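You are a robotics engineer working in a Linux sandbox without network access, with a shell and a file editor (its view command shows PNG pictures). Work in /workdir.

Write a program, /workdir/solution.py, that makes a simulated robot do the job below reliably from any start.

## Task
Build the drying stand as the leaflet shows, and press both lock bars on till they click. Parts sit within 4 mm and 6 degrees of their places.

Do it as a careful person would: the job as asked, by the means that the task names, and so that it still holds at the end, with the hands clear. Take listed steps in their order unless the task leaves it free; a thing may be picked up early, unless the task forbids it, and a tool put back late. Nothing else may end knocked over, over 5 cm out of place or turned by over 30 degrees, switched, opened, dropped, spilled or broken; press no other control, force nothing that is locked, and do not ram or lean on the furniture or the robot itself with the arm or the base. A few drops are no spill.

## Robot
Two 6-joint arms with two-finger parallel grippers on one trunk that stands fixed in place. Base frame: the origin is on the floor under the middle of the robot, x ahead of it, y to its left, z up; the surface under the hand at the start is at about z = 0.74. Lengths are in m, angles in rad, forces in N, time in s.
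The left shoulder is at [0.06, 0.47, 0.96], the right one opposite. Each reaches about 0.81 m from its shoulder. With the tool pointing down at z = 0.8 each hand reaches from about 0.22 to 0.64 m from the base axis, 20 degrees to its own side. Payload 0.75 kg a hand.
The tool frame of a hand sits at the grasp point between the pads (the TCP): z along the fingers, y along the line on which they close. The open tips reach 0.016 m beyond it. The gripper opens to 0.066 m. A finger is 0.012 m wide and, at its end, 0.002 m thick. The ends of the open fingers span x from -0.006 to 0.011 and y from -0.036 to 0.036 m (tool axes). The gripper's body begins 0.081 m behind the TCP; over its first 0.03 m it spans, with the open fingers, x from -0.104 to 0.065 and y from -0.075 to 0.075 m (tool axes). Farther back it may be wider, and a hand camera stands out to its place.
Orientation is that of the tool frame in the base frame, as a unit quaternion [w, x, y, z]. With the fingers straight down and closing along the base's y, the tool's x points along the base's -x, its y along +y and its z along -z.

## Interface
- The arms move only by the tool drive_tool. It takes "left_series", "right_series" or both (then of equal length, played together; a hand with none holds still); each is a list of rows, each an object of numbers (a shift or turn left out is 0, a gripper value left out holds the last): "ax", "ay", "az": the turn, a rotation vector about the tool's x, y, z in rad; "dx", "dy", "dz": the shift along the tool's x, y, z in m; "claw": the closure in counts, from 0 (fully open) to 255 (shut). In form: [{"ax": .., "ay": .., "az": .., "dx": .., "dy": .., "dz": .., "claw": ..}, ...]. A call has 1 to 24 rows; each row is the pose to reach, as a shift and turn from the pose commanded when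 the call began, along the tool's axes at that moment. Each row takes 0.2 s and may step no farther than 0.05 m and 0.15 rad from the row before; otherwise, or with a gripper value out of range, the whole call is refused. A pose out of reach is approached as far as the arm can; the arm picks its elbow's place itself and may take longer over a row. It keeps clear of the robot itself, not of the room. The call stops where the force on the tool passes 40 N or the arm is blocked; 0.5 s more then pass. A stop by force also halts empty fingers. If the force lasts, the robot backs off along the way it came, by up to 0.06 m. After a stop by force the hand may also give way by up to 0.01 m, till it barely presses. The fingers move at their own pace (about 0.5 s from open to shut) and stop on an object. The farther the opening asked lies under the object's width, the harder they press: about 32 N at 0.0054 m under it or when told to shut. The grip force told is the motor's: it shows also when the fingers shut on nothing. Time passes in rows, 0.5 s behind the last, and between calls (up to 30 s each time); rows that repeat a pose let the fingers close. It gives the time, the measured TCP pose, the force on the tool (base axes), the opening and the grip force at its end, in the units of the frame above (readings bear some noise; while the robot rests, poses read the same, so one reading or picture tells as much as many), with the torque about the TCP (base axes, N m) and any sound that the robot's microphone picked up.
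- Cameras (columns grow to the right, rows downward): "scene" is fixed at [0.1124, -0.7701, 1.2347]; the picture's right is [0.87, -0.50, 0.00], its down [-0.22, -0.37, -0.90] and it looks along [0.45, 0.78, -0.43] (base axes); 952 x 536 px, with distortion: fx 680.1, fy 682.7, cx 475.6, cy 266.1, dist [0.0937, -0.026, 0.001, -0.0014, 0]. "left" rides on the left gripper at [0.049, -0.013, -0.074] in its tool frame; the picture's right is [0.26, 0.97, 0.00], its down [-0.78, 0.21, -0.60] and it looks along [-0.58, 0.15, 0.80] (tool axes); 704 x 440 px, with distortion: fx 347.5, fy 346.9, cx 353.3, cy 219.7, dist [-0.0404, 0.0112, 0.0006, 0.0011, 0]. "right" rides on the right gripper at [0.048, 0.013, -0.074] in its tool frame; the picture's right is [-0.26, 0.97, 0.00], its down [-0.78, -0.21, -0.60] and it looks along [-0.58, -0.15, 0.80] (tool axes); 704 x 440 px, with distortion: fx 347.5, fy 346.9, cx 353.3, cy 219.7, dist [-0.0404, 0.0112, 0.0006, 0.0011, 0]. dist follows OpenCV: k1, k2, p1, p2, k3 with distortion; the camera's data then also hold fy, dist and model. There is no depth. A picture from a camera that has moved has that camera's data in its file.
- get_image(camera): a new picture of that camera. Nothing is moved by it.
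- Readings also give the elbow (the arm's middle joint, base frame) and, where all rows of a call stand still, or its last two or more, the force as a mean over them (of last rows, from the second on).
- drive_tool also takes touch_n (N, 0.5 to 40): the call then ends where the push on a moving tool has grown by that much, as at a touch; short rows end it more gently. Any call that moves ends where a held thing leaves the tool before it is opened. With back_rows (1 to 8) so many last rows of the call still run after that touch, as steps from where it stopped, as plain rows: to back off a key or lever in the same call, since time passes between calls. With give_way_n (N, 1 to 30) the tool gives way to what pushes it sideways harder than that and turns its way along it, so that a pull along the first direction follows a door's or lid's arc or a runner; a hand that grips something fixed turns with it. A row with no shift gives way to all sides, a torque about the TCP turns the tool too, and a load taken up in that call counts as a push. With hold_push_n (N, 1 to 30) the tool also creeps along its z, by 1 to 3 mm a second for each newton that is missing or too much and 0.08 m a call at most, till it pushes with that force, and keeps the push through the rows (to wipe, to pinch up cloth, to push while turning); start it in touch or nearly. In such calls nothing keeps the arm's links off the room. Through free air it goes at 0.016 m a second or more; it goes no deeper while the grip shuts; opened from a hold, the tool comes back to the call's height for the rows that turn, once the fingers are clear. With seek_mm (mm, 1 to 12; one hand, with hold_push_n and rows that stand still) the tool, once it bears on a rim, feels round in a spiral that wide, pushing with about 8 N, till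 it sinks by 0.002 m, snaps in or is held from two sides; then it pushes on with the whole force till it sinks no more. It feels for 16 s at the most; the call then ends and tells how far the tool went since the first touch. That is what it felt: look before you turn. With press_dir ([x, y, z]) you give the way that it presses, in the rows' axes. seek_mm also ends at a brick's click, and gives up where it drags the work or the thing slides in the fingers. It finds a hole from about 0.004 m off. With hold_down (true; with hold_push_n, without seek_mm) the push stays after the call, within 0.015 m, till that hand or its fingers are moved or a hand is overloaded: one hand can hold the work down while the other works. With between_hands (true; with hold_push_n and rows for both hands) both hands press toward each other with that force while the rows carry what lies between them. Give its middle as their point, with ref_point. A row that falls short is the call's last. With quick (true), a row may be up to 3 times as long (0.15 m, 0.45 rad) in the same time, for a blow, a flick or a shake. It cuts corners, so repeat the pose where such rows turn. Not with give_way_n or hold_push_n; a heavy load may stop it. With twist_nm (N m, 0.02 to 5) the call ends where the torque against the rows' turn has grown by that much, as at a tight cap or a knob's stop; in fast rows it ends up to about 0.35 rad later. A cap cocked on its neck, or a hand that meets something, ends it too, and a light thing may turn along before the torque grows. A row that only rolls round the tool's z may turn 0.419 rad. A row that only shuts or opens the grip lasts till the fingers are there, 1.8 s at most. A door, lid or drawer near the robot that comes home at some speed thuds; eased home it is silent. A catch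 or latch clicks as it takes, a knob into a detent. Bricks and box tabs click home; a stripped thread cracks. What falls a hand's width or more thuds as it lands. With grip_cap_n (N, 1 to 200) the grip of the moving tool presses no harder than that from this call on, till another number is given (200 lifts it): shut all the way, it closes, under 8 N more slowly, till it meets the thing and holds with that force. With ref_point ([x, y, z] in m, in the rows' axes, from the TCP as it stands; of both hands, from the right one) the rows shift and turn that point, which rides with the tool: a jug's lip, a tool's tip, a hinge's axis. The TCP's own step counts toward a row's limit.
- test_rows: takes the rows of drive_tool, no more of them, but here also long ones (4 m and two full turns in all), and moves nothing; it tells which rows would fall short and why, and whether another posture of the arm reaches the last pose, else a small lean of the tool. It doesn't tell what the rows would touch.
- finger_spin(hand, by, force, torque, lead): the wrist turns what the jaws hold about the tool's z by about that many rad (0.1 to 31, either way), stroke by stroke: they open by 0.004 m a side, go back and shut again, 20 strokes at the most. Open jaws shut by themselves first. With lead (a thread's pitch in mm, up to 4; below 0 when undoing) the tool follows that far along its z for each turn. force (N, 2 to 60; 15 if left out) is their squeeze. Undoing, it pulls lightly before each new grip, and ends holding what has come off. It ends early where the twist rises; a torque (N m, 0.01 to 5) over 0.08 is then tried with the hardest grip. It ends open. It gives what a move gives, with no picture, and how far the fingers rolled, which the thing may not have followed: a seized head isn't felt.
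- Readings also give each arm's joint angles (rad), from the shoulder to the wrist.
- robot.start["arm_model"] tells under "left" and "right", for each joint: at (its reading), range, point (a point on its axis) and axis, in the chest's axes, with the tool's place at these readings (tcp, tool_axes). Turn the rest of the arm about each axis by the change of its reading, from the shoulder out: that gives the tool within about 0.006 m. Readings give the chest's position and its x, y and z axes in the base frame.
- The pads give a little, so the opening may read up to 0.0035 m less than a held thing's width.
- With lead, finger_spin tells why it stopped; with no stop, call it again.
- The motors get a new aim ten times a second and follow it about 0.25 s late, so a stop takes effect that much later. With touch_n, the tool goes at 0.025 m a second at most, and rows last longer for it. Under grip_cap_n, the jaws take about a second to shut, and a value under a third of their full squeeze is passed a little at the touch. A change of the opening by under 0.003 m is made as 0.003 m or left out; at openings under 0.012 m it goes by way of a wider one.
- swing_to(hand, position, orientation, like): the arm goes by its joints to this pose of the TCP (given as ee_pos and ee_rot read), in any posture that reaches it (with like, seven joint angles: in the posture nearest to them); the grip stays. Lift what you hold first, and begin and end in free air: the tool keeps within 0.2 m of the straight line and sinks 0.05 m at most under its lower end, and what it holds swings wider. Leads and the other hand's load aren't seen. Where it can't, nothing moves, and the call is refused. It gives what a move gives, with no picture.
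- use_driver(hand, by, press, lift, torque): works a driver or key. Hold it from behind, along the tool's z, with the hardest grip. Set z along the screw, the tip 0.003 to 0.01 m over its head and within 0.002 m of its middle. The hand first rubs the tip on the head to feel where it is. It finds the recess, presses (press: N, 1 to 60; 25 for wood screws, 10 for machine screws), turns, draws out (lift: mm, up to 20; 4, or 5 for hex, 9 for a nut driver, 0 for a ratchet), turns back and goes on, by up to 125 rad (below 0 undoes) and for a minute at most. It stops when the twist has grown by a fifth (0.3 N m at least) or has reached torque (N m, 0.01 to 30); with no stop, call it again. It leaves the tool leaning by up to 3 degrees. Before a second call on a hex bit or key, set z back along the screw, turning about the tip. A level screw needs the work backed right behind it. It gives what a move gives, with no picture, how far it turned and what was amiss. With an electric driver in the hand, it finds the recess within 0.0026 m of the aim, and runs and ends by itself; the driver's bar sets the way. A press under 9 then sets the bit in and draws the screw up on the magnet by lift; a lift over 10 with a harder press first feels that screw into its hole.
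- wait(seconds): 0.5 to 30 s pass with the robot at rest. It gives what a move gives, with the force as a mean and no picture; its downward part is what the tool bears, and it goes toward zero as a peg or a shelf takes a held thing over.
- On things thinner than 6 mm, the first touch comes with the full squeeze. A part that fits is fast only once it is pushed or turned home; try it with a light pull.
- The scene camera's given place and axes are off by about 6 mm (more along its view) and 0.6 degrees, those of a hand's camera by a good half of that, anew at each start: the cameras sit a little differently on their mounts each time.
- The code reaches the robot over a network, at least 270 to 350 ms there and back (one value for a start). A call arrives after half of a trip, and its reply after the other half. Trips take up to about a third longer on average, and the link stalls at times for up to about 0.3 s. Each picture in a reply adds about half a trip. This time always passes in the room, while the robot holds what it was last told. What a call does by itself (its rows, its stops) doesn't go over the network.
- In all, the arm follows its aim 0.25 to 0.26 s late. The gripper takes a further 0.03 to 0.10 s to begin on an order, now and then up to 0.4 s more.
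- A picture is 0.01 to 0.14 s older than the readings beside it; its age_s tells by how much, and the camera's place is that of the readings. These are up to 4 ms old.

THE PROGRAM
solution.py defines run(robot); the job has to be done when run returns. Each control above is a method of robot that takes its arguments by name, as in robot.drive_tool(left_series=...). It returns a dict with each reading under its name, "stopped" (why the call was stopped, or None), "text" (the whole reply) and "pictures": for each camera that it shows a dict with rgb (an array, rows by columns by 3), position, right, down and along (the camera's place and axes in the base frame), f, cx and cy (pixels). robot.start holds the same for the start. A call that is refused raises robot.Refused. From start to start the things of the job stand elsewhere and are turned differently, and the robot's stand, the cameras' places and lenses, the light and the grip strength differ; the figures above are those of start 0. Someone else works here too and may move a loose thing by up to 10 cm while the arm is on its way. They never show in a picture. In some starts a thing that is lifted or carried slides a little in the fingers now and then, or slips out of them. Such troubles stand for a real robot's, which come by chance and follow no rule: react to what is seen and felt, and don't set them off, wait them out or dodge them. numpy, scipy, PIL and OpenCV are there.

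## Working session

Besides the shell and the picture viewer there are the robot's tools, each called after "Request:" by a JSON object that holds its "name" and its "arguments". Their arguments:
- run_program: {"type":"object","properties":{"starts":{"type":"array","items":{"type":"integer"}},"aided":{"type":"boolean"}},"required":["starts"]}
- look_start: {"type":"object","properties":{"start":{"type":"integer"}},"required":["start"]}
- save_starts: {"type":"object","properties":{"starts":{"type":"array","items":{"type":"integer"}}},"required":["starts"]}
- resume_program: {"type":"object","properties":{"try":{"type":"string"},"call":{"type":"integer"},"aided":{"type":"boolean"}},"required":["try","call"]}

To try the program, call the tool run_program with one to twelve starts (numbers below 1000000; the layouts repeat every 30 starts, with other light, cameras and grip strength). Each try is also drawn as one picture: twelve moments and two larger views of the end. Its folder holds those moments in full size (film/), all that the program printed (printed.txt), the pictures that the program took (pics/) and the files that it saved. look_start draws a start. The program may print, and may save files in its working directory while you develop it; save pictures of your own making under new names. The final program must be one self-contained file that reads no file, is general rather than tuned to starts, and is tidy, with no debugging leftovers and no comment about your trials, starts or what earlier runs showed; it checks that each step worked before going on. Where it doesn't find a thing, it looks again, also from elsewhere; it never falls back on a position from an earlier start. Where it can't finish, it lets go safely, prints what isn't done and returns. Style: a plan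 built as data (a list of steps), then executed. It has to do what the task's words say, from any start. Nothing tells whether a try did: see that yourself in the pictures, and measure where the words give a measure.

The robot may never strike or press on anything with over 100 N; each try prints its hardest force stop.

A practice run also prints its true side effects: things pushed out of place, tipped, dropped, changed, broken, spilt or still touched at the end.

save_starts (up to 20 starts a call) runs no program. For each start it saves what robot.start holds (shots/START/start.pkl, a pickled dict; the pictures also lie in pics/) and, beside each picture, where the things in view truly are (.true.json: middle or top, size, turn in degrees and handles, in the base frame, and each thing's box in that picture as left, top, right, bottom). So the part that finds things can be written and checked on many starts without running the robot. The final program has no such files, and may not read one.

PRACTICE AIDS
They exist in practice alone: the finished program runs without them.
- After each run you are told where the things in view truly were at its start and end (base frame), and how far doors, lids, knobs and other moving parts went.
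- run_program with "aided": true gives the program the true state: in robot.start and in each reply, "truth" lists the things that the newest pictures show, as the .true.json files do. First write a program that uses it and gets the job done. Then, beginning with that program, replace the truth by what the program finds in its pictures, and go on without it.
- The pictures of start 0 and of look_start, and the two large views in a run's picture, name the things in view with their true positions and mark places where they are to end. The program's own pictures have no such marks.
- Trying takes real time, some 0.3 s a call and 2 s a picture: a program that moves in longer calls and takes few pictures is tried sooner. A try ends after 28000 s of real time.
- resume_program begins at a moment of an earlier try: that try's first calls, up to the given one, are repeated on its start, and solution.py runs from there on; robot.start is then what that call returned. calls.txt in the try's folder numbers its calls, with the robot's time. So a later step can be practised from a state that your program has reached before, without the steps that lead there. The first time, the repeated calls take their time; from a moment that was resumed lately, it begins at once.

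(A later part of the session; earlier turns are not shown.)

View /workdir/dev/m0.png

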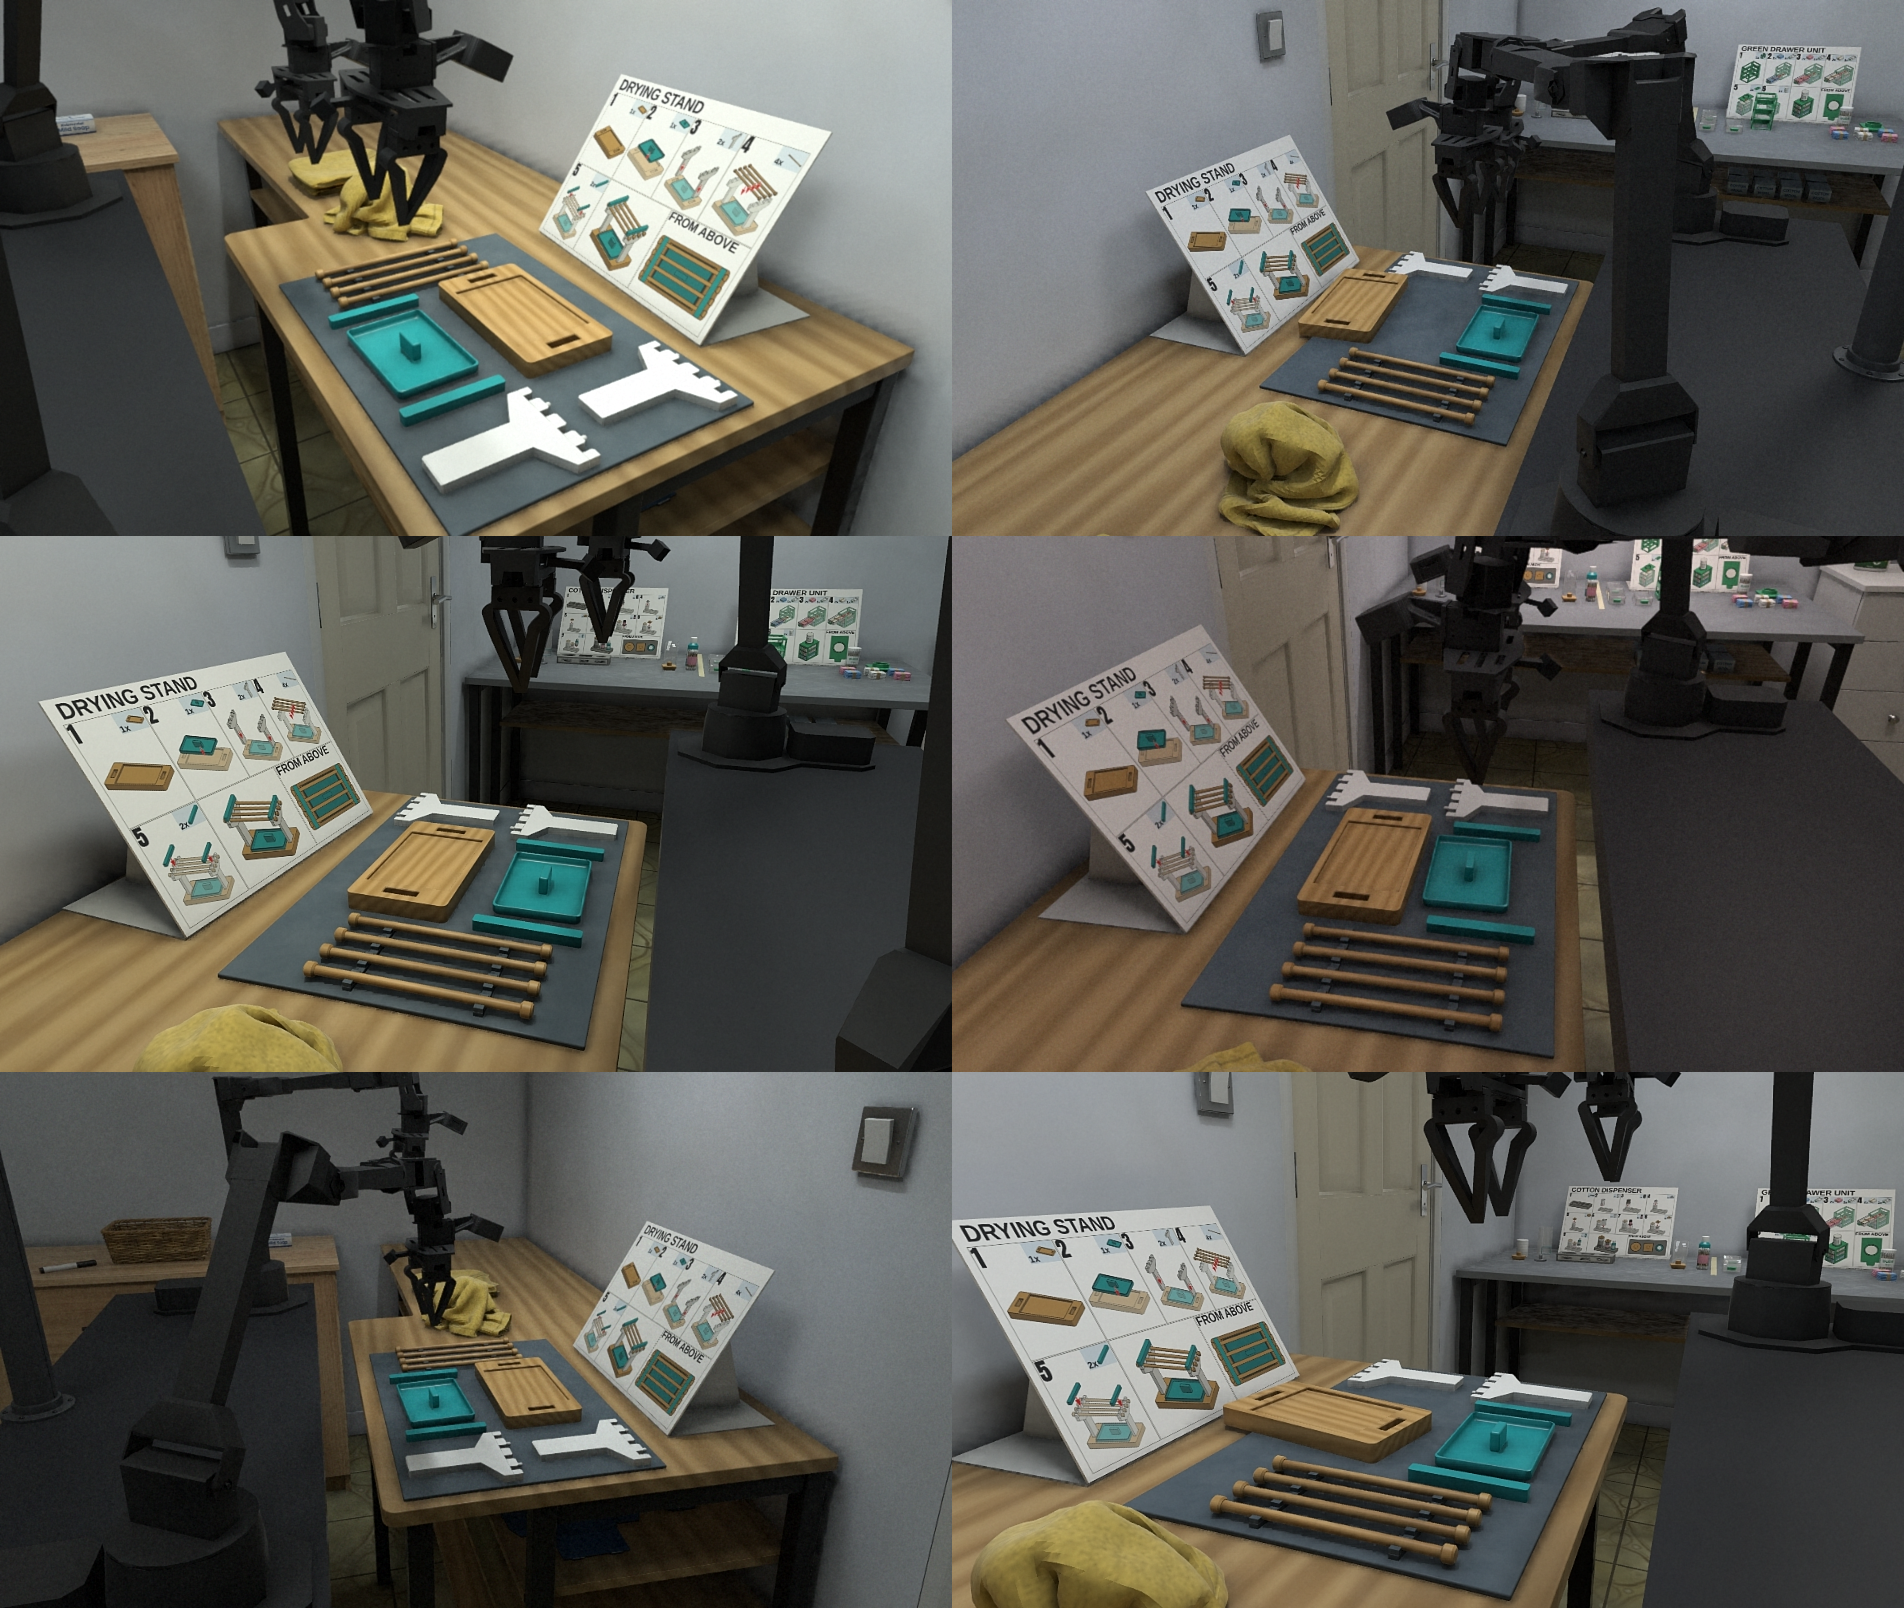

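```bash
cd /workdir && python3 -c "
import json,pickle,numpy as np
nom={'bamboo stand base':[(0.06,0,-90)],'drip tray':[(-0.105,0,-88)],'stand upright':[(-0.098,-0.208,2),(0.098,-0.208,2)],'bamboo rail':[(-0.02,0.259,0),(-0.02,0.225,0),(-0.02,0.191,0),(-0.02,0.157,0)],'lock bar':[(-0.105,0.116,-90),(-0.105,-0.116,-90)]}
for s in range(30):
    th={}
    for c in ['scene','left','right']:
        t=json.load(open(f'shots/{s}/pics/000_{c}.true.json'))
        for x in t['things']: th[(x['name'],tuple(x['centre']))]=x
    th=list(th.values())
    d=pickle.load(open(f'shots/{s}/start.pkl','rb'))
    b=[x for x in th if 'board' in x['name']][0]
    print(s,'board',b['centre'],b['yaw'],'cam',d['pictures']['scene']['position'], 'n',sum(x['name'] in nom for x in th))
    for x in th:
        if x['name'] in nom:
            r=np.array(x['centre'][:2])-b['centre'][:2]
            if min(np.hypot(r[0]-n[0],r[1]-n[1])+abs(x['yaw']-n[2])*0.001 for n in nom[x['name']])>0.005:
                print('      ',x['name'],x['centre'],r.round(3),x['yaw'],x['tilt'],x['foot_top_z'],x['size'])
        elif 'leaflet' in x['name'] and 'drying' in x['name']: print('         (',x['name'],x['centre'],x['yaw'],x['size'],')')
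"
python3 -c "
from PIL import Image
im=Image.open('/workdir/shots/5/pics/000_scene.png').crop((0,120,380,420)).resize((1520,1200),Image.LANCZOS); im.save('/workdir/dev/leaf.png')
im=Image.open('/workdir/shots/0/pics/000_scene.png').crop((280,220,780,520)).resize((1750,1050),Image.LANCZOS); im.save('/workdir/dev/z0.png')
"
```

```text
0 board [0.523, -0.09, 0.748] -90.0 cam [ 0.1124 -0.7701  1.2347] n 10
1 board [0.423, -0.04, 0.748] -90.0 cam [0.0501 1.0095 1.3496] n 10
       bamboo stand base [0.593, -0.044, 0.758] [ 0.17  -0.004] -83.0 0 [0.746, 0.77] [0.24, 0.132, 0.024]
2 board [0.423, -0.04, 0.748] -90.0 cam [0.1846 0.7407 1.1705] n 10
3 board [0.423, -0.04, 0.748] -90.0 cam [0.2659 0.7154 1.2692] n 10
       drip tray [0.345, -0.044, 0.76] [-0.078 -0.004] -88.0 0 [0.746, 0.774] [0.16, 0.11, 0.028]
4 board [0.473, 0.06, 0.748] -90.0 cam [ 0.1887 -1.0522  1.2784] n 10
5 board [0.473, -0.09, 0.748] -90.0 cam [0.1647 0.6793 1.0655] n 10
       bamboo stand base [0.591, -0.075, 0.758] [0.118 0.015] -10.0 0 [0.746, 0.77] [0.24, 0.132, 0.024]
6 board [0.423, -0.04, 0.748] -90.0 cam [0.0966 0.7448 1.1484] n 10
       bamboo stand base [0.545, -0.039, 0.758] [0.122 0.001] 177.0 0 [0.746, 0.77] [0.24, 0.132, 0.024]
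       bamboo rail [0.468, 0.261, 0.748] [0.045 0.301] -178.0 0 [0.74, 0.756] [0.244, 0.016, 0.016]
       lock bar [0.538, -0.149, 0.753] [ 0.115 -0.109] -96.0 0 [0.746, 0.76] [0.016, 0.13, 0.014]
7 board [0.423, -0.14, 0.748] -90.0 cam [ 0.2654 -0.9623  1.0803] n 10
8 board [0.423, 0.01, 0.748] -90.0 cam [0.0412 1.127  1.1504] n 10
         ( drying stand leaflet [0.757, 0.056, 0.873] -89.0 [0.42, 0.193, 0.265] )
9 board [0.423, -0.04, 0.748] -90.0 cam [ 0.078  -0.8067  1.1259] n 10
         ( drying stand leaflet [0.753, 0.051, 0.873] -95.0 [0.42, 0.193, 0.265] )
10 board [0.523, -0.09, 0.748] -90.0 cam [0.1921 0.6729 1.1758] n 10
       bamboo rail [0.477, 0.194, 0.751] [-0.046  0.284] -176.0 1 [0.74, 0.762] [0.244, 0.016, 0.016]
11 board [0.473, 0.06, 0.748] -90.0 cam [ 0.1241 -1.0748  1.1239] n 10
       drip tray [0.362, 0.079, 0.76] [-0.111  0.019] 8.0 0 [0.746, 0.774] [0.16, 0.11, 0.028]
12 board [0.523, -0.09, 0.748] -90.0 cam [ 0.2508 -0.8342  1.1964] n 10
       bamboo rail [0.532, 0.219, 0.748] [0.009 0.309] 5.0 131 [0.737, 0.759] [0.244, 0.016, 0.016]
13 board [0.473, 0.06, 0.748] -90.0 cam [0.077  1.15   1.3017] n 10
       bamboo stand base [0.598, 0.069, 0.758] [0.125 0.009] -8.0 0 [0.746, 0.77] [0.24, 0.132, 0.024]
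14 board [0.426, -0.09, 0.748] -90.0 cam [0.2527 0.731  1.048 ] n 10
         ( drying stand leaflet [0.765, -0.149, 0.873] -94.0 [0.42, 0.193, 0.265] )
15 board [0.423, -0.04, 0.748] -90.0 cam [0.1614 1.1034 1.1822] n 10
         ( drying stand leaflet [0.762, -0.031, 0.873] -95.0 [0.42, 0.193, 0.265] )
16 board [0.473, -0.09, 0.748] -90.0 cam [ 0.075  -0.8196  1.151 ] n 10
       bamboo rail [0.462, 0.215, 0.748] [-0.011  0.305] -178.0 0 [0.74, 0.756] [0.244, 0.016, 0.016]
17 board [0.423, -0.04, 0.748] -90.0 cam [ 0.0788 -0.7753  1.167 ] n 10
       bamboo rail [0.415, 0.249, 0.748] [-0.008  0.289] 0.0 0 [0.74, 0.756] [0.244, 0.016, 0.016]
         ( drying stand leaflet [0.766, 0.048, 0.873] -85.0 [0.42, 0.193, 0.265] )
18 board [0.423, -0.09, 0.748] -90.0 cam [0.2582 0.7079 1.1825] n 10
       bamboo stand base [0.515, -0.089, 0.758] [0.092 0.001] 81.0 0 [0.746, 0.77] [0.24, 0.132, 0.024]
         ( drying stand leaflet [0.756, -0.111, 0.873] -96.0 [0.42, 0.193, 0.265] )
19 board [0.423, -0.04, 0.748] -90.0 cam [0.0937 0.7111 1.1941] n 10
         ( drying stand leaflet [0.74, 0.029, 0.873] -91.0 [0.42, 0.193, 0.265] )
20 board [0.423, -0.04, 0.748] -90.0 cam [0.011  1.0725 1.2478] n 10
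       bamboo rail [0.402, 0.261, 0.748] [-0.021  0.301] -178.0 0 [0.74, 0.756] [0.244, 0.016, 0.016]
21 board [0.423, -0.04, 0.748] -90.0 cam [0.0849 0.7314 1.0815] n 10
         ( drying stand leaflet [0.761, 0.003, 0.873] -94.0 [0.42, 0.193, 0.265] )
22 board [0.473, -0.04, 0.748] -90.0 cam [0.1255 0.7438 1.1149] n 10
       bamboo rail [0.472, 0.257, 0.748] [-0.001  0.297] -2.0 0 [0.74, 0.756] [0.244, 0.016, 0.016]
23 board [0.423, -0.14, 0.748] -90.0 cam [ 0.119  -0.8838  1.1885] n 10
24 board [0.423, 0.06, 0.748] -90.0 cam [0.1802 0.9316 1.0917] n 10
         ( drying stand leaflet [0.75, 0.07, 0.873] -91.0 [0.42, 0.193, 0.265] )
25 board [0.423, 0.01, 0.748] -90.0 cam [0.1961 0.8064 1.0591] n 10
       bamboo stand base [0.538, 0.02, 0.758] [0.115 0.01 ] 153.0 0 [0.746, 0.77] [0.24, 0.132, 0.024]
26 board [0.423, -0.09, 0.748] -90.0 cam [0.0867 0.6179 1.2419] n 10
       bamboo stand base [0.529, -0.085, 0.758] [0.106 0.005] 170.0 0 [0.746, 0.77] [0.24, 0.132, 0.024]
27 board [0.423, -0.09, 0.748] -90.0 cam [0.1878 0.7035 1.2062] n 10
       bamboo rail [0.39, 0.204, 0.748] [-0.033  0.294] -180.0 0 [0.74, 0.756] [0.244, 0.016, 0.016]
28 board [0.423, -0.04, 0.748] -90.0 cam [ 0.4117 -0.8353  1.1693] n 10
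29 board [0.423, -0.09, 0.748] -90.0 cam [ 0.2407 -0.8884  1.111 ] n 10
       bamboo stand base [0.536, -0.07, 0.758] [0.113 0.02 ] -173.0 0 [0.746, 0.77] [0.24, 0.132, 0.024]
```

View /workdir/dev/leaf.png

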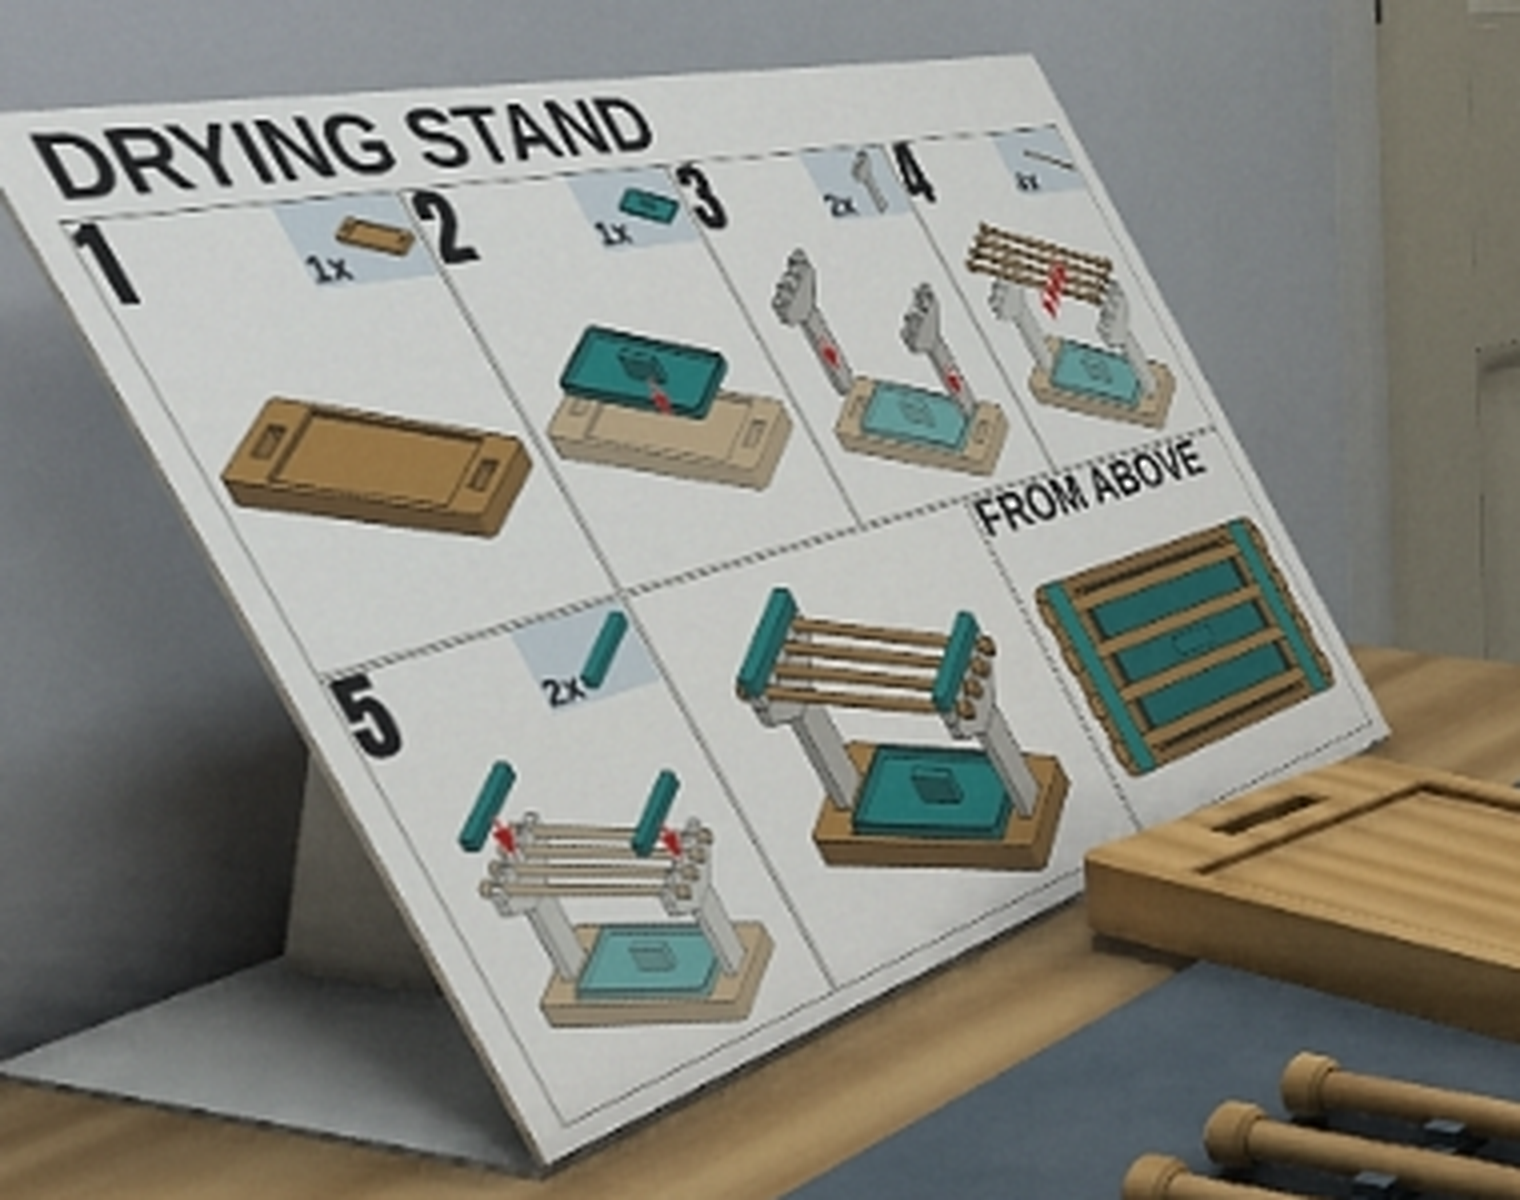

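View /workdir/dev/z0.png

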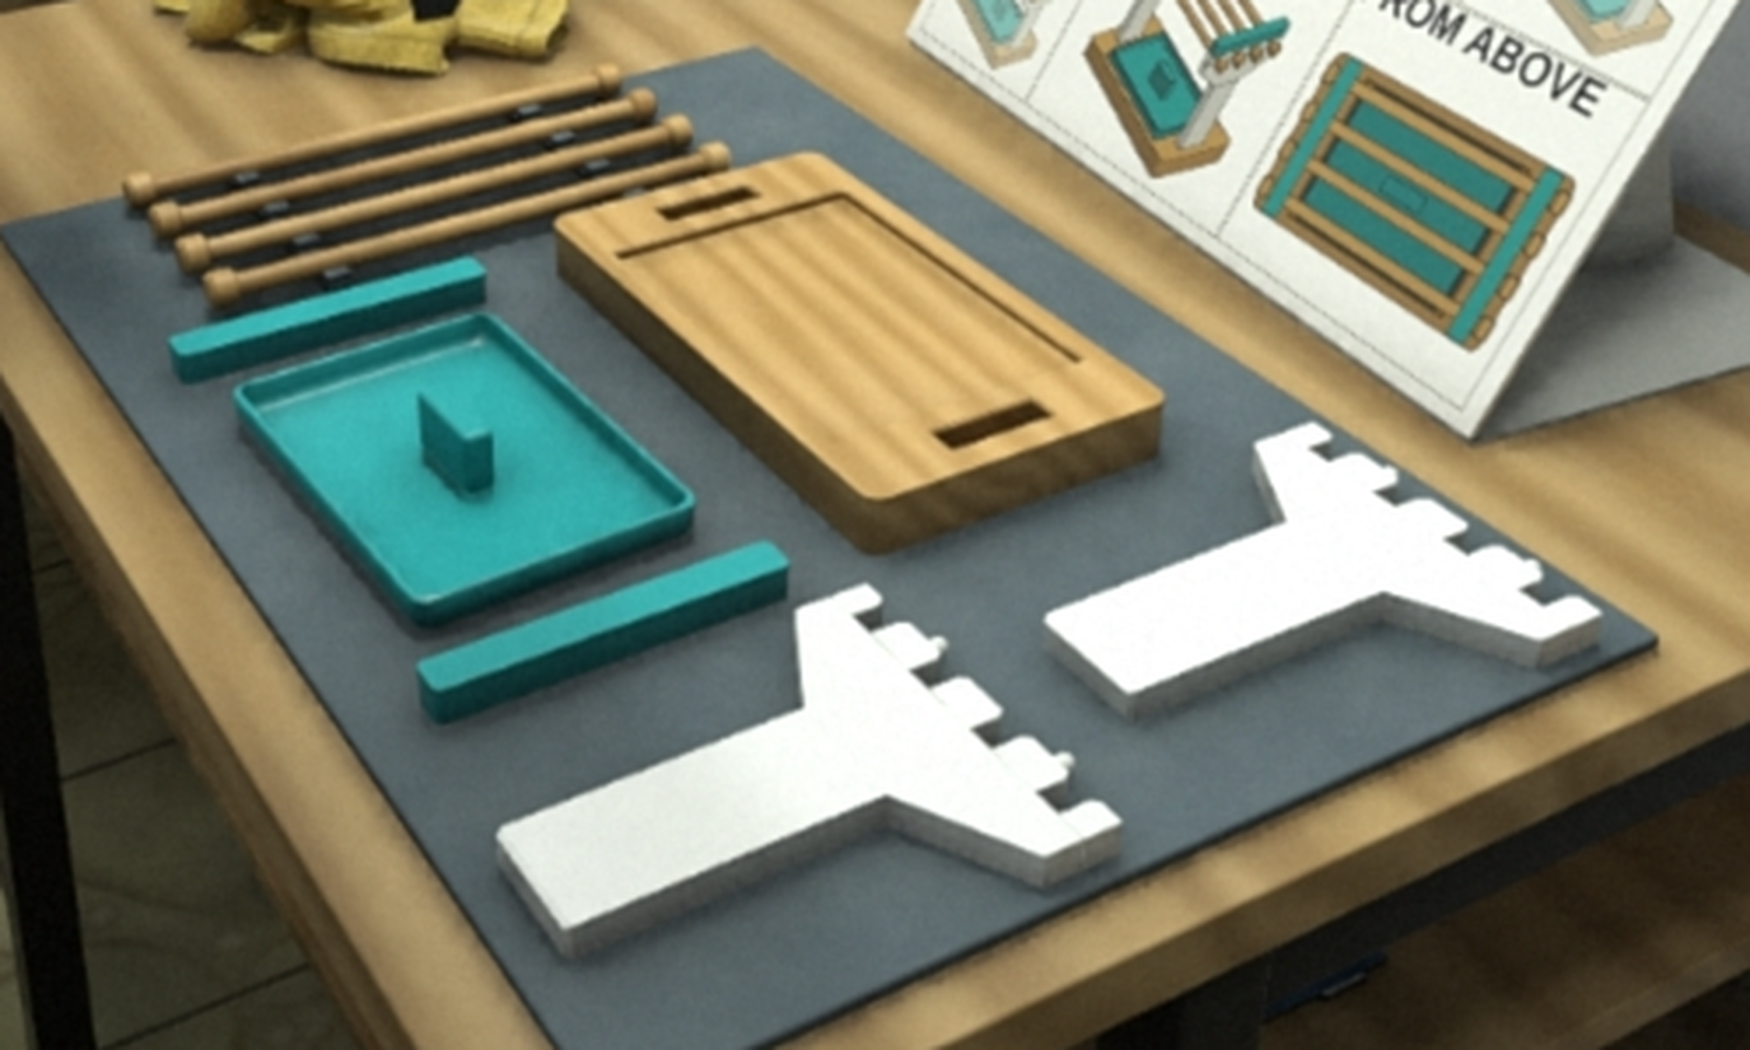

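```bash
cd /workdir && cat > solution.py <<'EOF'
import numpy as np, pickle, time, os, sys
from scipy.spatial.transform import Rotation as Rot

def T_of(r, hand):
    q = r[hand+'_ee_rot']; T = np.eye(4)
    T[:3,:3] = Rot.from_quat([q[1],q[2],q[3],q[0]]).as_matrix(); T[:3,3] = r[hand+'_ee_pos']
    return T

def run(robot):
    print(sys.version, os.cpu_count())
    log=[robot.start]
    t=time.time()
    r=robot.drive_tool(right_series=[{'dz':0.02},{'dz':0.04}])
    print(time.time()-t, r.keys(), r['text'], r['pictures'].keys()); log.append(r)
    t=time.time()
    r=robot.get_image(camera='right')
    print(time.time()-t, r.keys(), r['text'], r['pictures'].keys()); log.append(r)
    t=time.time()
    r=robot.test_rows(right_series=[{'dx':-0.1},{'dx':-0.3},{'dx':-0.5}])
    print(time.time()-t, r.keys(), r['text'])
    t=time.time()
    r=robot.wait(seconds=1)
    print(time.time()-t, r.keys(), r['text'])
    t=time.time()
    r=robot.swing_to(hand='right',position=[0.35,-0.3,0.9],orientation=[0,0,1,0])
    print(time.time()-t, r.keys(), r['text'])
    r=robot.get_image(camera='right')
    print(r.get('truth'))
    for i in range(6):
        r=robot.drive_tool(right_series=[{'dx':0.001}])
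        print(r['clock'],r['right_ee_pos'],r['right_ee_rot'],r['right_joint angles'],r['right_force'])
    for i in range(8):
        r=robot.drive_tool(right_series=[{'dx':-0.001}])
        print(r['clock'],r['right_ee_pos'],r['right_ee_rot'],r['right_joint angles'],r['right_force'])
    r=robot.drive_tool(right_series=[{'claw':255}])
    print(r['text'])
    r=robot.get_image(camera='right')
    r=robot.get_image(camera='scene')
EOF
```

```text
(no output)
```

Request:
{"name": "run_program", "arguments": {"starts": [0], "aided": true}}

```text
start 0: the program ran to its end; ended at 23 s after 23 calls; force stops 0; side effects: none; picture: runs/003_start0/film.png
truly, at the start (base frame, m): bamboo stand base middle [0.583, -0.09, 0.758], turned -90.0 degrees; drip tray middle [0.418, -0.09, 0.76], turned -88.0 degrees; stand upright middle [0.425, -0.298, 0.752], turned 2.0 degrees; stand upright middle [0.621, -0.298, 0.752], turned 2.0 degrees; bamboo rail middle [0.503, 0.169, 0.756], turned 0.0 degrees; bamboo rail middle [0.503, 0.135, 0.756], turned 0.0 degrees; bamboo rail middle [0.503, 0.101, 0.756], turned 0.0 degrees; bamboo rail middle [0.503, 0.067, 0.756], turned 0.0 degrees; lock bar middle [0.418, 0.026, 0.753], turned -90.0 degrees; lock bar middle [0.418, -0.206, 0.753], turned -90.0 degrees; yellow t-shirt middle [0.571, 0.349, 0.772], its own corners (two of the hem, then the upper outer ends) [[0.492, 0.345, 0.741], [0.564, 0.353, 0.741], [0.62, 0.251, 0.741], [0.516, 0.426, 0.741]], the middle of its top edge [0.655, 0.327, 0.745], 20% lying open; stand parts board middle [0.523, -0.09, 0.748], turned -90.0 degrees
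truly, at the end (base frame, m): bamboo stand base middle [0.583, -0.09, 0.758], turned -90.0 degrees; drip tray middle [0.418, -0.09, 0.76], turned -88.0 degrees; stand upright middle [0.425, -0.298, 0.752], turned 2.0 degrees; stand upright middle [0.621, -0.298, 0.752], turned 2.0 degrees; bamboo rail middle [0.503, 0.169, 0.756], turned 0.0 degrees; bamboo rail middle [0.503, 0.135, 0.756], turned 0.0 degrees; bamboo rail middle [0.503, 0.101, 0.756], turned 0.0 degrees; bamboo rail middle [0.503, 0.067, 0.756], turned 0.0 degrees; lock bar middle [0.418, 0.026, 0.753], turned -90.0 degrees; lock bar middle [0.418, -0.206, 0.753], turned -90.0 degrees; stand parts board middle [0.523, -0.09, 0.748], turned -90.0 degrees; yellow t-shirt middle [0.571, 0.349, 0.772], its own corners (two of the hem, then the upper outer ends) [[0.492, 0.345, 0.741], [0.564, 0.353, 0.741], [0.62, 0.251, 0.741], [0.516, 0.426, 0.741]], the middle of its top edge [0.655, 0.327, 0.745], 20% lying open
 [7.1, 5.1, -2.2]
8.0 [0.3462, -0.3023, 0.892] [-0.011, 0.0, 1.0, -0.008] [0.532, 0.086, 0.0, 2.058, -0.002, 1.028, 0.532] [8.0, 3.9, -2.1]
9.0 [0.3459, -0.3024, 0.8921] [-0.011, 0.0, 1.0, -0.008] [0.532, 0.084, 0.0, 2.058, -0.002, 1.028, 0.532] [8.7, 4.8, -2.0]
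10.1 [0.3455, -0.3025, 0.892] [-0.011, 0.0, 1.0, -0.008] [0.532, 0.084, 0.0, 2.059, -0.002, 1.026, 0.532] [7.7, 4.4, -1.7]
11.1 [0.3449, -0.3019, 0.8933] [-0.01, 0.0, 1.0, -0.007] [0.534, 0.079, 0.0, 2.061, -0.002, 1.026, 0.534] [8.0, 4.9, -2.2]
12.2 [0.3433, -0.3025, 0.8923] [-0.011, 0.0, 1.0, -0.008] [0.536, 0.077, 0.0, 2.066, -0.002, 1.026, 0.536] [8.7, 4.4, -1.4]
13.2 [0.3432, -0.3025, 0.8923] [-0.011, 0.0, 1.0, -0.008] [0.536, 0.077, 0.0, 2.066, -0.002, 1.026, 0.536] [7.7, 4.6, -1.3]
14.2 [0.3432, -0.3025, 0.8924] [-0.011, 0.0, 1.0, -0.008] [0.536, 0.077, 0.0, 2.066, -0.002, 1.026, 0.536] [5.0, 1.6, -2.1]
15.4 [0.3433, -0.3024, 0.8924] [-0.01, 0.0, 1.0, -0.007] [0.536, 0.077, 0.0, 2.066, -0.002, 1.025, 0.536] [2.9, 1.9, -0.7]
16.4 [0.3434, -0.3023, 0.8926] [-0.01, 0.0, 1.0, -0.007] [0.536, 0.077, 0.0, 2.066, -0.002, 1.025, 0.536] [-1.9, -0.7, -1.4]
17.4 [0.3441, -0.3023, 0.8927] [-0.009, 0.001, 1.0, -0.007] [0.534, 0.077, 0.0, 2.065, -0.002, 1.025, 0.534] [-3.0, -0.5, -2.2]
18.6 [0.3454, -0.3024, 0.8936] [-0.009, 0.001, 1.0, -0.006] [0.532, 0.077, 0.0, 2.063, -0.002, 1.025, 0.532] [-3.8, -1.7, -2.3]
19.6 [0.3455, -0.3023, 0.8938] [-0.008, 0.001, 1.0, -0.006] [0.532, 0.077, 0.0, 2.061, -0.002, 1.025, 0.532] [-3.8, -2.0, -1.0]
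20.6 [0.3469, -0.3022, 0.8947] [-0.007, 0.001, 1.0, -0.005] [0.531, 0.077, 0.0, 2.058, -0.002, 1.025, 0.531] [-5.2, -2.7, -1.1]
clock: 22.1
left_ee_pos: [0.3884, 0.1488, 0.9611]
left_ee_rot: [-0.008, 0.001, 1.0, 0.004]
left_force: [-0.2, -0.4, -0.1]
left_mean force: [-0.18, 0.02, 0.07]
left_wrist_torque: [0.04, -0.04, 0.0]
left_finger_gap: 0.0661
left_finger_force: 0.0
left_joint angles: [0.771, 0.384, 0.0, 1.372, 0.005, 1.403, 0.768]
left_elbow: [0.1801, 0.3531, 1.216]
right_ee_pos: [0.3471, -0.3021, 0.8949]
right_ee_rot: [-0.006, 0.001, 1.0, -0.004]
right_force: [-4.0, -2.2, 0.5]
right_mean force: [-3.8, -2.11, -0.2]
right_wrist_torque: [-0.09, 0.12, 0.0]
right_finger_gap: 0.0
right_finger_force: 25.5
right_joint angles: [0.531, 0.077, 0.0, 2.058, -0.002, 1.025, 0.531]
right_elbow: [0.1312, -0.4281, 1.2551]
right joints allow a turn about the tool's z of: [2.443, -3.491]
chest position: [-0.0, 0.0001, 0.96]
chest axes: [[1.0, 0.0, 0.0], [0.0, 1.0, 0.0], [0.0, 0.0, 1.0]]
```

```bash
cd /workdir; ls -R runs/003_start0; cut -c1-400 runs/003_start0/printed.txt | grep -v '^left\|^chest' | head -80; cat runs/003_start0/calls.txt | head
```

```text
runs/003_start0:
calls.txt
film
film.png
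pics
printed.txt
solution.py

runs/003_start0/film:
00_0s.png
01_5s.png
02_5s.png
03_11s.png
04_11s.png
05_16s.png
06_16s.png
07_22s.png
08_22s.png
09_23s.png
10_23s.png
11_23s.png

runs/003_start0/pics:
000_left.json
000_left.png
000_right.json
000_right.png
000_scene.json
000_scene.png
002_right.json
002_right.png
007_right.json
007_right.png
026_right.json
026_right.png
027_scene.json
027_scene.png
3.13.15 (main, Aug  5 2026, 12:25:43) [GCC 15.3.0] 2
0.8285312652587891 dict_keys(['stopped', 'text', 'clock', 'left_ee_pos', 'left_ee_rot', 'left_force', 'left_wrist_torque', 'left_finger_gap', 'left_finger_force', 'left_joint angles', 'left_elbow', 'right_ee_pos', 'right_ee_rot', 'right_force', 'right_wrist_torque', 'right_finger_gap', 'right_finger_force', 'right_joint angles', 'right_elbow', "right joints allow a turn about the tool's z of", 'ch
right_ee_pos: [0.3549, -0.2198, 0.9772]
right_ee_rot: [0.0, -0.002, 1.0, -0.002]
right_force: [-0.4, 0.3, 3.2]
right_wrist_torque: [-0.1, 0.24, -0.01]
right_finger_gap: 0.0661
right_finger_force: 0.1
right_joint angles: [0.705, 0.124, 0.0, 1.693, -0.002, 1.326, 0.7]
right_elbow: [0.1331, -0.4081, 1.2499]
right joints allow a turn about the tool's z of: [2.269, -3.665]
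1.3868210315704346 dict_keys(['stopped', 'text', 'taken', 'truth', 'pictures']) taken dict_keys(['right'])
0.4037494659423828 dict_keys(['stopped', 'text', 'right hand would fall short', 'truth', 'pictures']) right hand would fall short: row 2, 3 (row 2: the arm is stretched; short by 0.09 m and 0.0 rad; no clear posture reaches the last pose from here)
1.2116107940673828 dict_keys(['stopped', 'text', 'clock', 'left_ee_pos', 'left_ee_rot', 'left_force', 'left_mean force', 'left_wrist_torque', 'left_finger_gap', 'left_finger_force', 'left_joint angles', 'left_elbow', 'right_ee_pos', 'right_ee_rot', 'right_force', 'right_mean force', 'right_wrist_torque', 'right_finger_gap', 'right_finger_force', 'right_joint angles', 'right_elbow', 'chest position
right_ee_pos: [0.3547, -0.2201, 0.9762]
right_ee_rot: [-0.001, -0.002, 1.0, -0.002]
right_force: [-0.1, -0.1, 3.6]
right_mean force: [0.21, -0.1, 3.59]
right_wrist_torque: [-0.12, 0.26, -0.01]
right_finger_gap: 0.0661
right_finger_force: 0.0
right_joint angles: [0.705, 0.126, 0.0, 1.696, -0.002, 1.325, 0.7]
right_elbow: [0.1341, -0.407, 1.2501]
1.229201316833496 dict_keys(['stopped', 'text', 'clock', 'left_ee_pos', 'left_ee_rot', 'left_force', 'left_wrist_torque', 'left_finger_gap', 'left_finger_force', 'left_joint angles', 'left_elbow', 'right_ee_pos', 'right_ee_rot', 'right_force', 'right_wrist_torque', 'right_finger_gap', 'right_finger_force', 'right_joint angles', 'right_elbow', 'chest position', 'chest axes', 'truth', 'pictures']) c
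right_ee_pos: [0.3479, -0.3006, 0.8921]
right_ee_rot: [-0.011, 0.001, 1.0, -0.008]
right_force: [7.9, 5.2, -2.1]
right_wrist_torque: [-0.16, 0.21, 0.04]
right_finger_gap: 0.0661
right_finger_force: 0.0
right_joint angles: [0.532, 0.093, 0.0, 2.046, -0.002, 1.031, 0.536]
right_elbow: [0.135, -0.426, 1.2529]
[{'name': 'bamboo stand base', 'centre': [0.583, -0.09, 0.758], 'size': [0.24, 0.132, 0.024], 'yaw': -90.0, 'tilt': 0, 'foot_top_z': [0.746, 0.77]}, {'name': 'drip tray', 'centre': [0.418, -0.09, 0.76], 'size': [0.16, 0.11, 0.028], 'yaw': -88.0, 'tilt': 0, 'foot_top_z': [0.746, 0.774]}, {'name': 'stand upright', 'centre': [0.425, -0.298, 0.752], 'size': [0.012, 0.13, 0.165], 'yaw': 2.0, 'tilt': 90
7.0 [0.3471, -0.3014, 0.892] [-0.011, 0.0, 1.0, -0.008] [0.532, 0.089, 0.0, 2.053, -0.002, 1.03, 0.532] [7.1, 5.1, -2.2]
8.0 [0.3462, -0.3023, 0.892] [-0.011, 0.0, 1.0, -0.008] [0.532, 0.086, 0.0, 2.058, -0.002, 1.028, 0.532] [8.0, 3.9, -2.1]
9.0 [0.3459, -0.3024, 0.8921] [-0.011, 0.0, 1.0, -0.008] [0.532, 0.084, 0.0, 2.058, -0.002, 1.028, 0.532] [8.7, 4.8, -2.0]
10.1 [0.3455, -0.3025, 0.892] [-0.011, 0.0, 1.0, -0.008] [0.532, 0.084, 0.0, 2.059, -0.002, 1.026, 0.532] [7.7, 4.4, -1.7]
11.1 [0.3449, -0.3019, 0.8933] [-0.01, 0.0, 1.0, -0.007] [0.534, 0.079, 0.0, 2.061, -0.002, 1.026, 0.534] [8.0, 4.9, -2.2]
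12.2 [0.3433, -0.3025, 0.8923] [-0.011, 0.0, 1.0, -0.008] [0.536, 0.077, 0.0, 2.066, -0.002, 1.026, 0.536] [8.7, 4.4, -1.4]
13.2 [0.3432, -0.3025, 0.8923] [-0.011, 0.0, 1.0, -0.008] [0.536, 0.077, 0.0, 2.066, -0.002, 1.026, 0.536] [7.7, 4.6, -1.3]
14.2 [0.3432, -0.3025, 0.8924] [-0.011, 0.0, 1.0, -0.008] [0.536, 0.077, 0.0, 2.066, -0.002, 1.026, 0.536] [5.0, 1.6, -2.1]
15.4 [0.3433, -0.3024, 0.8924] [-0.01, 0.0, 1.0, -0.007] [0.536, 0.077, 0.0, 2.066, -0.002, 1.025, 0.536] [2.9, 1.9, -0.7]
16.4 [0.3434, -0.3023, 0.8926] [-0.01, 0.0, 1.0, -0.007] [0.536, 0.077, 0.0, 2.066, -0.002, 1.025, 0.536] [-1.9, -0.7, -1.4]
17.4 [0.3441, -0.3023, 0.8927] [-0.009, 0.001, 1.0, -0.007] [0.534, 0.077, 0.0, 2.065, -0.002, 1.025, 0.534] [-3.0, -0.5, -2.2]
18.6 [0.3454, -0.3024, 0.8936] [-0.009, 0.001, 1.0, -0.006] [0.532, 0.077, 0.0, 2.063, -0.002, 1.025, 0.532] [-3.8, -1.7, -2.3]
19.6 [0.3455, -0.3023, 0.8938] [-0.008, 0.001, 1.0, -0.006] [0.532, 0.077, 0.0, 2.061, -0.002, 1.025, 0.532] [-3.8, -2.0, -1.0]
20.6 [0.3469, -0.3022, 0.8947] [-0.007, 0.001, 1.0, -0.005] [0.531, 0.077, 0.0, 2.058, -0.002, 1.025, 0.531] [-5.2, -2.7, -1.1]
clock: 22.1
right_ee_pos: [0.3471, -0.3021, 0.8949]
right_ee_rot: [-0.006, 0.001, 1.0, -0.004]
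right_force: [-4.0, -2.2, 0.5]
right_mean force: [-3.8, -2.11, -0.2]
right_wrist_torque: [-0.09, 0.12, 0.0]
right_finger_gap: 0.0
right_finger_force: 25.5
right_joint angles: [0.531, 0.077, 0.0, 2.058, -0.002, 1.025, 0.531]
right_elbow: [0.1312, -0.4281, 1.2551]
right joints allow a turn about the tool's z of: [2.443, -3.491]
1 1.1 s drive_tool
2 1.4 s get_image
3 1.9 s test_rows
4 3.9 s wait
5 5.5 s swing_to
6 5.8 s get_image
7 7.0 s drive_tool
8 8.0 s drive_tool
9 9.0 s drive_tool
10 10.1 s drive_tool
```

View /workdir/runs/003_start0/film.png

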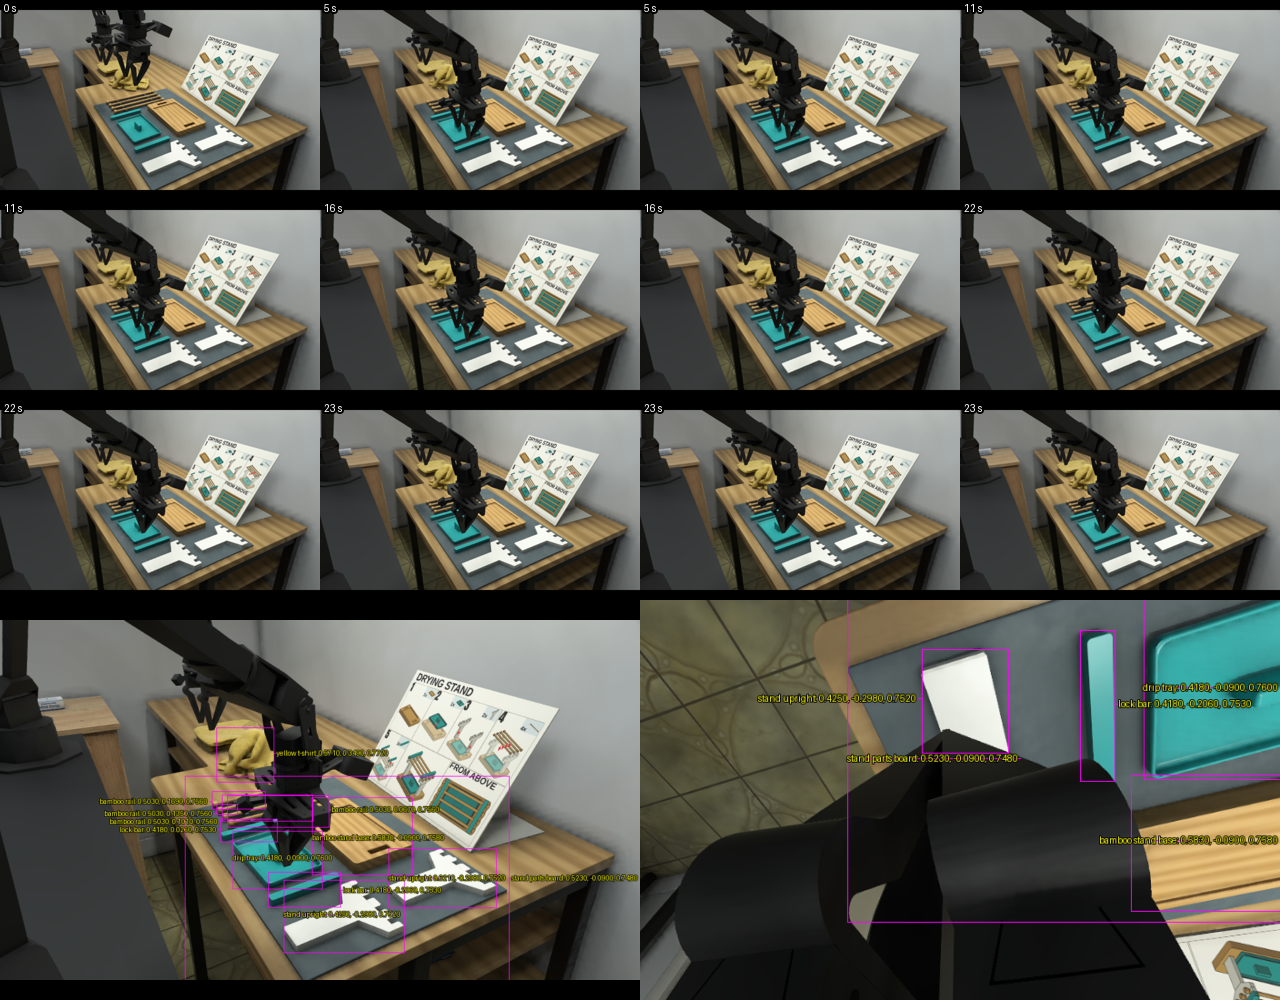

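```bash
mkdir -p /workdir/dev/src && cd /workdir && cat > dev/kin0.py <<'EOF'
import numpy as np, pickle, time, os, sys
from scipy.spatial.transform import Rotation as Rot
SIGN={'left':-1.0,'right':1.0}
SH={'left':np.array([0.06,0.47,0.96]),'right':np.array([0.06,-0.47,0.96])}
L1=np.hypot(0.3,0.05955); A1=np.arctan2(0.05955,0.3); L2=0.3; L3=0.1997
LO=np.array([-3.05,-1.81,0.035,-3.05,-1.83,-2.96]); HI=np.array([3.05,1.22,3.1,3.05,2.19,2.96])
def rz(a): c,s=np.cos(a),np.sin(a); return np.array([[c,-s,0],[s,c,0],[0,0,1.]])
def ry(a): c,s=np.cos(a),np.sin(a); return np.array([[c,0,s],[0,1.,0],[-s,0,c]])
def rx(a): c,s=np.cos(a),np.sin(a); return np.array([[1.,0,0],[0,c,-s],[0,s,c]])
def mk(R,p): T=np.eye(4); T[:3,:3]=R; T[:3,3]=p; return T
def fk(h,q):
    s=SIGN[h]; R=rz(s*q[0]); e=SH[h]+R@ry(q[1]+A1)[:,2]*L1
    R=R@ry(q[1]+q[2]); w=e+R[:,2]*L2
    R=R@rz(s*q[3])@ry(q[4])@rz(s*q[5])
    return mk(R,w+R[:,2]*L3)
def wrap(a): return (a+np.pi)%(2*np.pi)-np.pi
def ik(h,T):
    s=SIGN[h]; w=T[:3,3]-T[:3,2]*L3-SH[h]; d=np.linalg.norm(w)
    if d>0.597: return []
    az=np.arctan2(w[1],w[0]); el=np.arctan2(np.hypot(w[0],w[1]),w[2])
    a=np.arccos((L1*L1+d*d-L2*L2)/(2*L1*d)); b=np.arccos((L2*L2+d*d-L1*L1)/(2*L2*d))
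    q1=el-a-A1; q2=el+b-q1
    M=(rz(az)@ry(q1+q2)).T@T[:3,:3]
    p=np.arccos(np.clip(M[2,2],-1,1)); r1=np.arctan2(M[1,2],M[0,2]); r2=np.arctan2(M[2,1],-M[2,0])
    out=[]
    for q in (np.array([s*az,q1,q2,s*r1,p,s*r2]),np.array([s*az,q1,q2,s*wrap(r1+np.pi),-p,s*wrap(r2+np.pi)])):
        if np.all(q>LO) and np.all(q<HI): out.append(q)
    return out
def T_of(r, hand):
    q = r[hand+'_ee_rot']; return mk(Rot.from_quat([q[1],q[2],q[3],q[0]]).as_matrix(), r[hand+'_ee_pos'])
def q_of(r,h): return np.delete(np.array(r[h+'_joint angles']),2)
def quat(T): q=Rot.from_matrix(T[:3,:3]).as_quat(); return [float(q[3]),float(q[0]),float(q[1]),float(q[2])]
DOWN=ry(np.pi)
EOF
cat dev/kin0.py > solution.py; cat >> solution.py <<'EOF'
def run(robot):
    t0=time.time()
    th=robot.start['truth']
    board=[t for t in th if 'board' in t['name']][0]
    parts=[t for t in th if t['name'] in ('bamboo stand base','drip tray','stand upright','lock bar')]
    rng=np.random.default_rng(int(robot.start['left_ee_pos'][0]*1e4))
    log=[]
    def swing(h,T,q):
        return robot.swing_to(hand=h,position=[float(x) for x in T[:3,3]],orientation=quat(T),like=[float(x) for x in np.insert(q,2,0)])
    def park(h):
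        T=mk(DOWN,[0.3,-SIGN[h]*0.45,1.05]); swing(h,T,ik(h,T)[0])
    park('left')
    for h in ('right','left'):
        n=0
        poses=[]
        while len(poses)<22:
            tgt=np.array(parts[rng.integers(len(parts))]['centre'])
            tilt=rng.uniform(0,1.1); az=rng.uniform(-np.pi,np.pi)
            R=Rot.from_rotvec([tilt*np.cos(az),tilt*np.sin(az),0]).as_matrix()@rz(rng.uniform(-np.pi,np.pi))@DOWN
            view=R@np.array([-0.42,-SIGN[h]*0.14,0.9])
            if view[2]>-0.6: continue
            cam=tgt-view*rng.uniform(0.18,0.36)
            p=cam-R@np.array([0.048,0.013*SIGN[h],-0.074])
            body=np.array([[x,y,z] for x in(-0.13,0.07) for y in (-0.08,0.08) for z in (-0.08,-0.2)])@R.T+p
            if p[2]<0.86 or body[:,2].min()<0.88 or body[:,0].max()>0.63 or p[0]>0.62: continue
            T=mk(R,p); s=[q for q in ik(h,T) if abs(q[3])<1.6]
            if not s: continue
            poses.append((T,s[0]))
        poses.sort(key=lambda x:x[1][5])
        for T,q in poses:
            try: r=swing(h,T,q)
            except robot.Refused as e: print('refused',e); continue
            r2=robot.wait(seconds=0.5)
            im=robot.get_image(camera=h)
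            log.append(dict(hand=h,cmd=T,q=q,r=r,r2=r2,pic=im['pictures'][h],truth=im['truth']))
            print(h,r['stopped'],q.round(3),(q_of(r2,h)-q).round(3),r2['clock'])
        park(h)
    im=robot.get_image(camera='scene')
    log.append(dict(hand='scene',pic=im['pictures']['scene'],truth=im['truth']))
    pickle.dump(dict(start=robot.start,log=log),open('log.pkl','wb'))
    print('\n'*0,'real',t0,time.time()-t0, ' '*2500)
EOF
```

```text
(no output)
```

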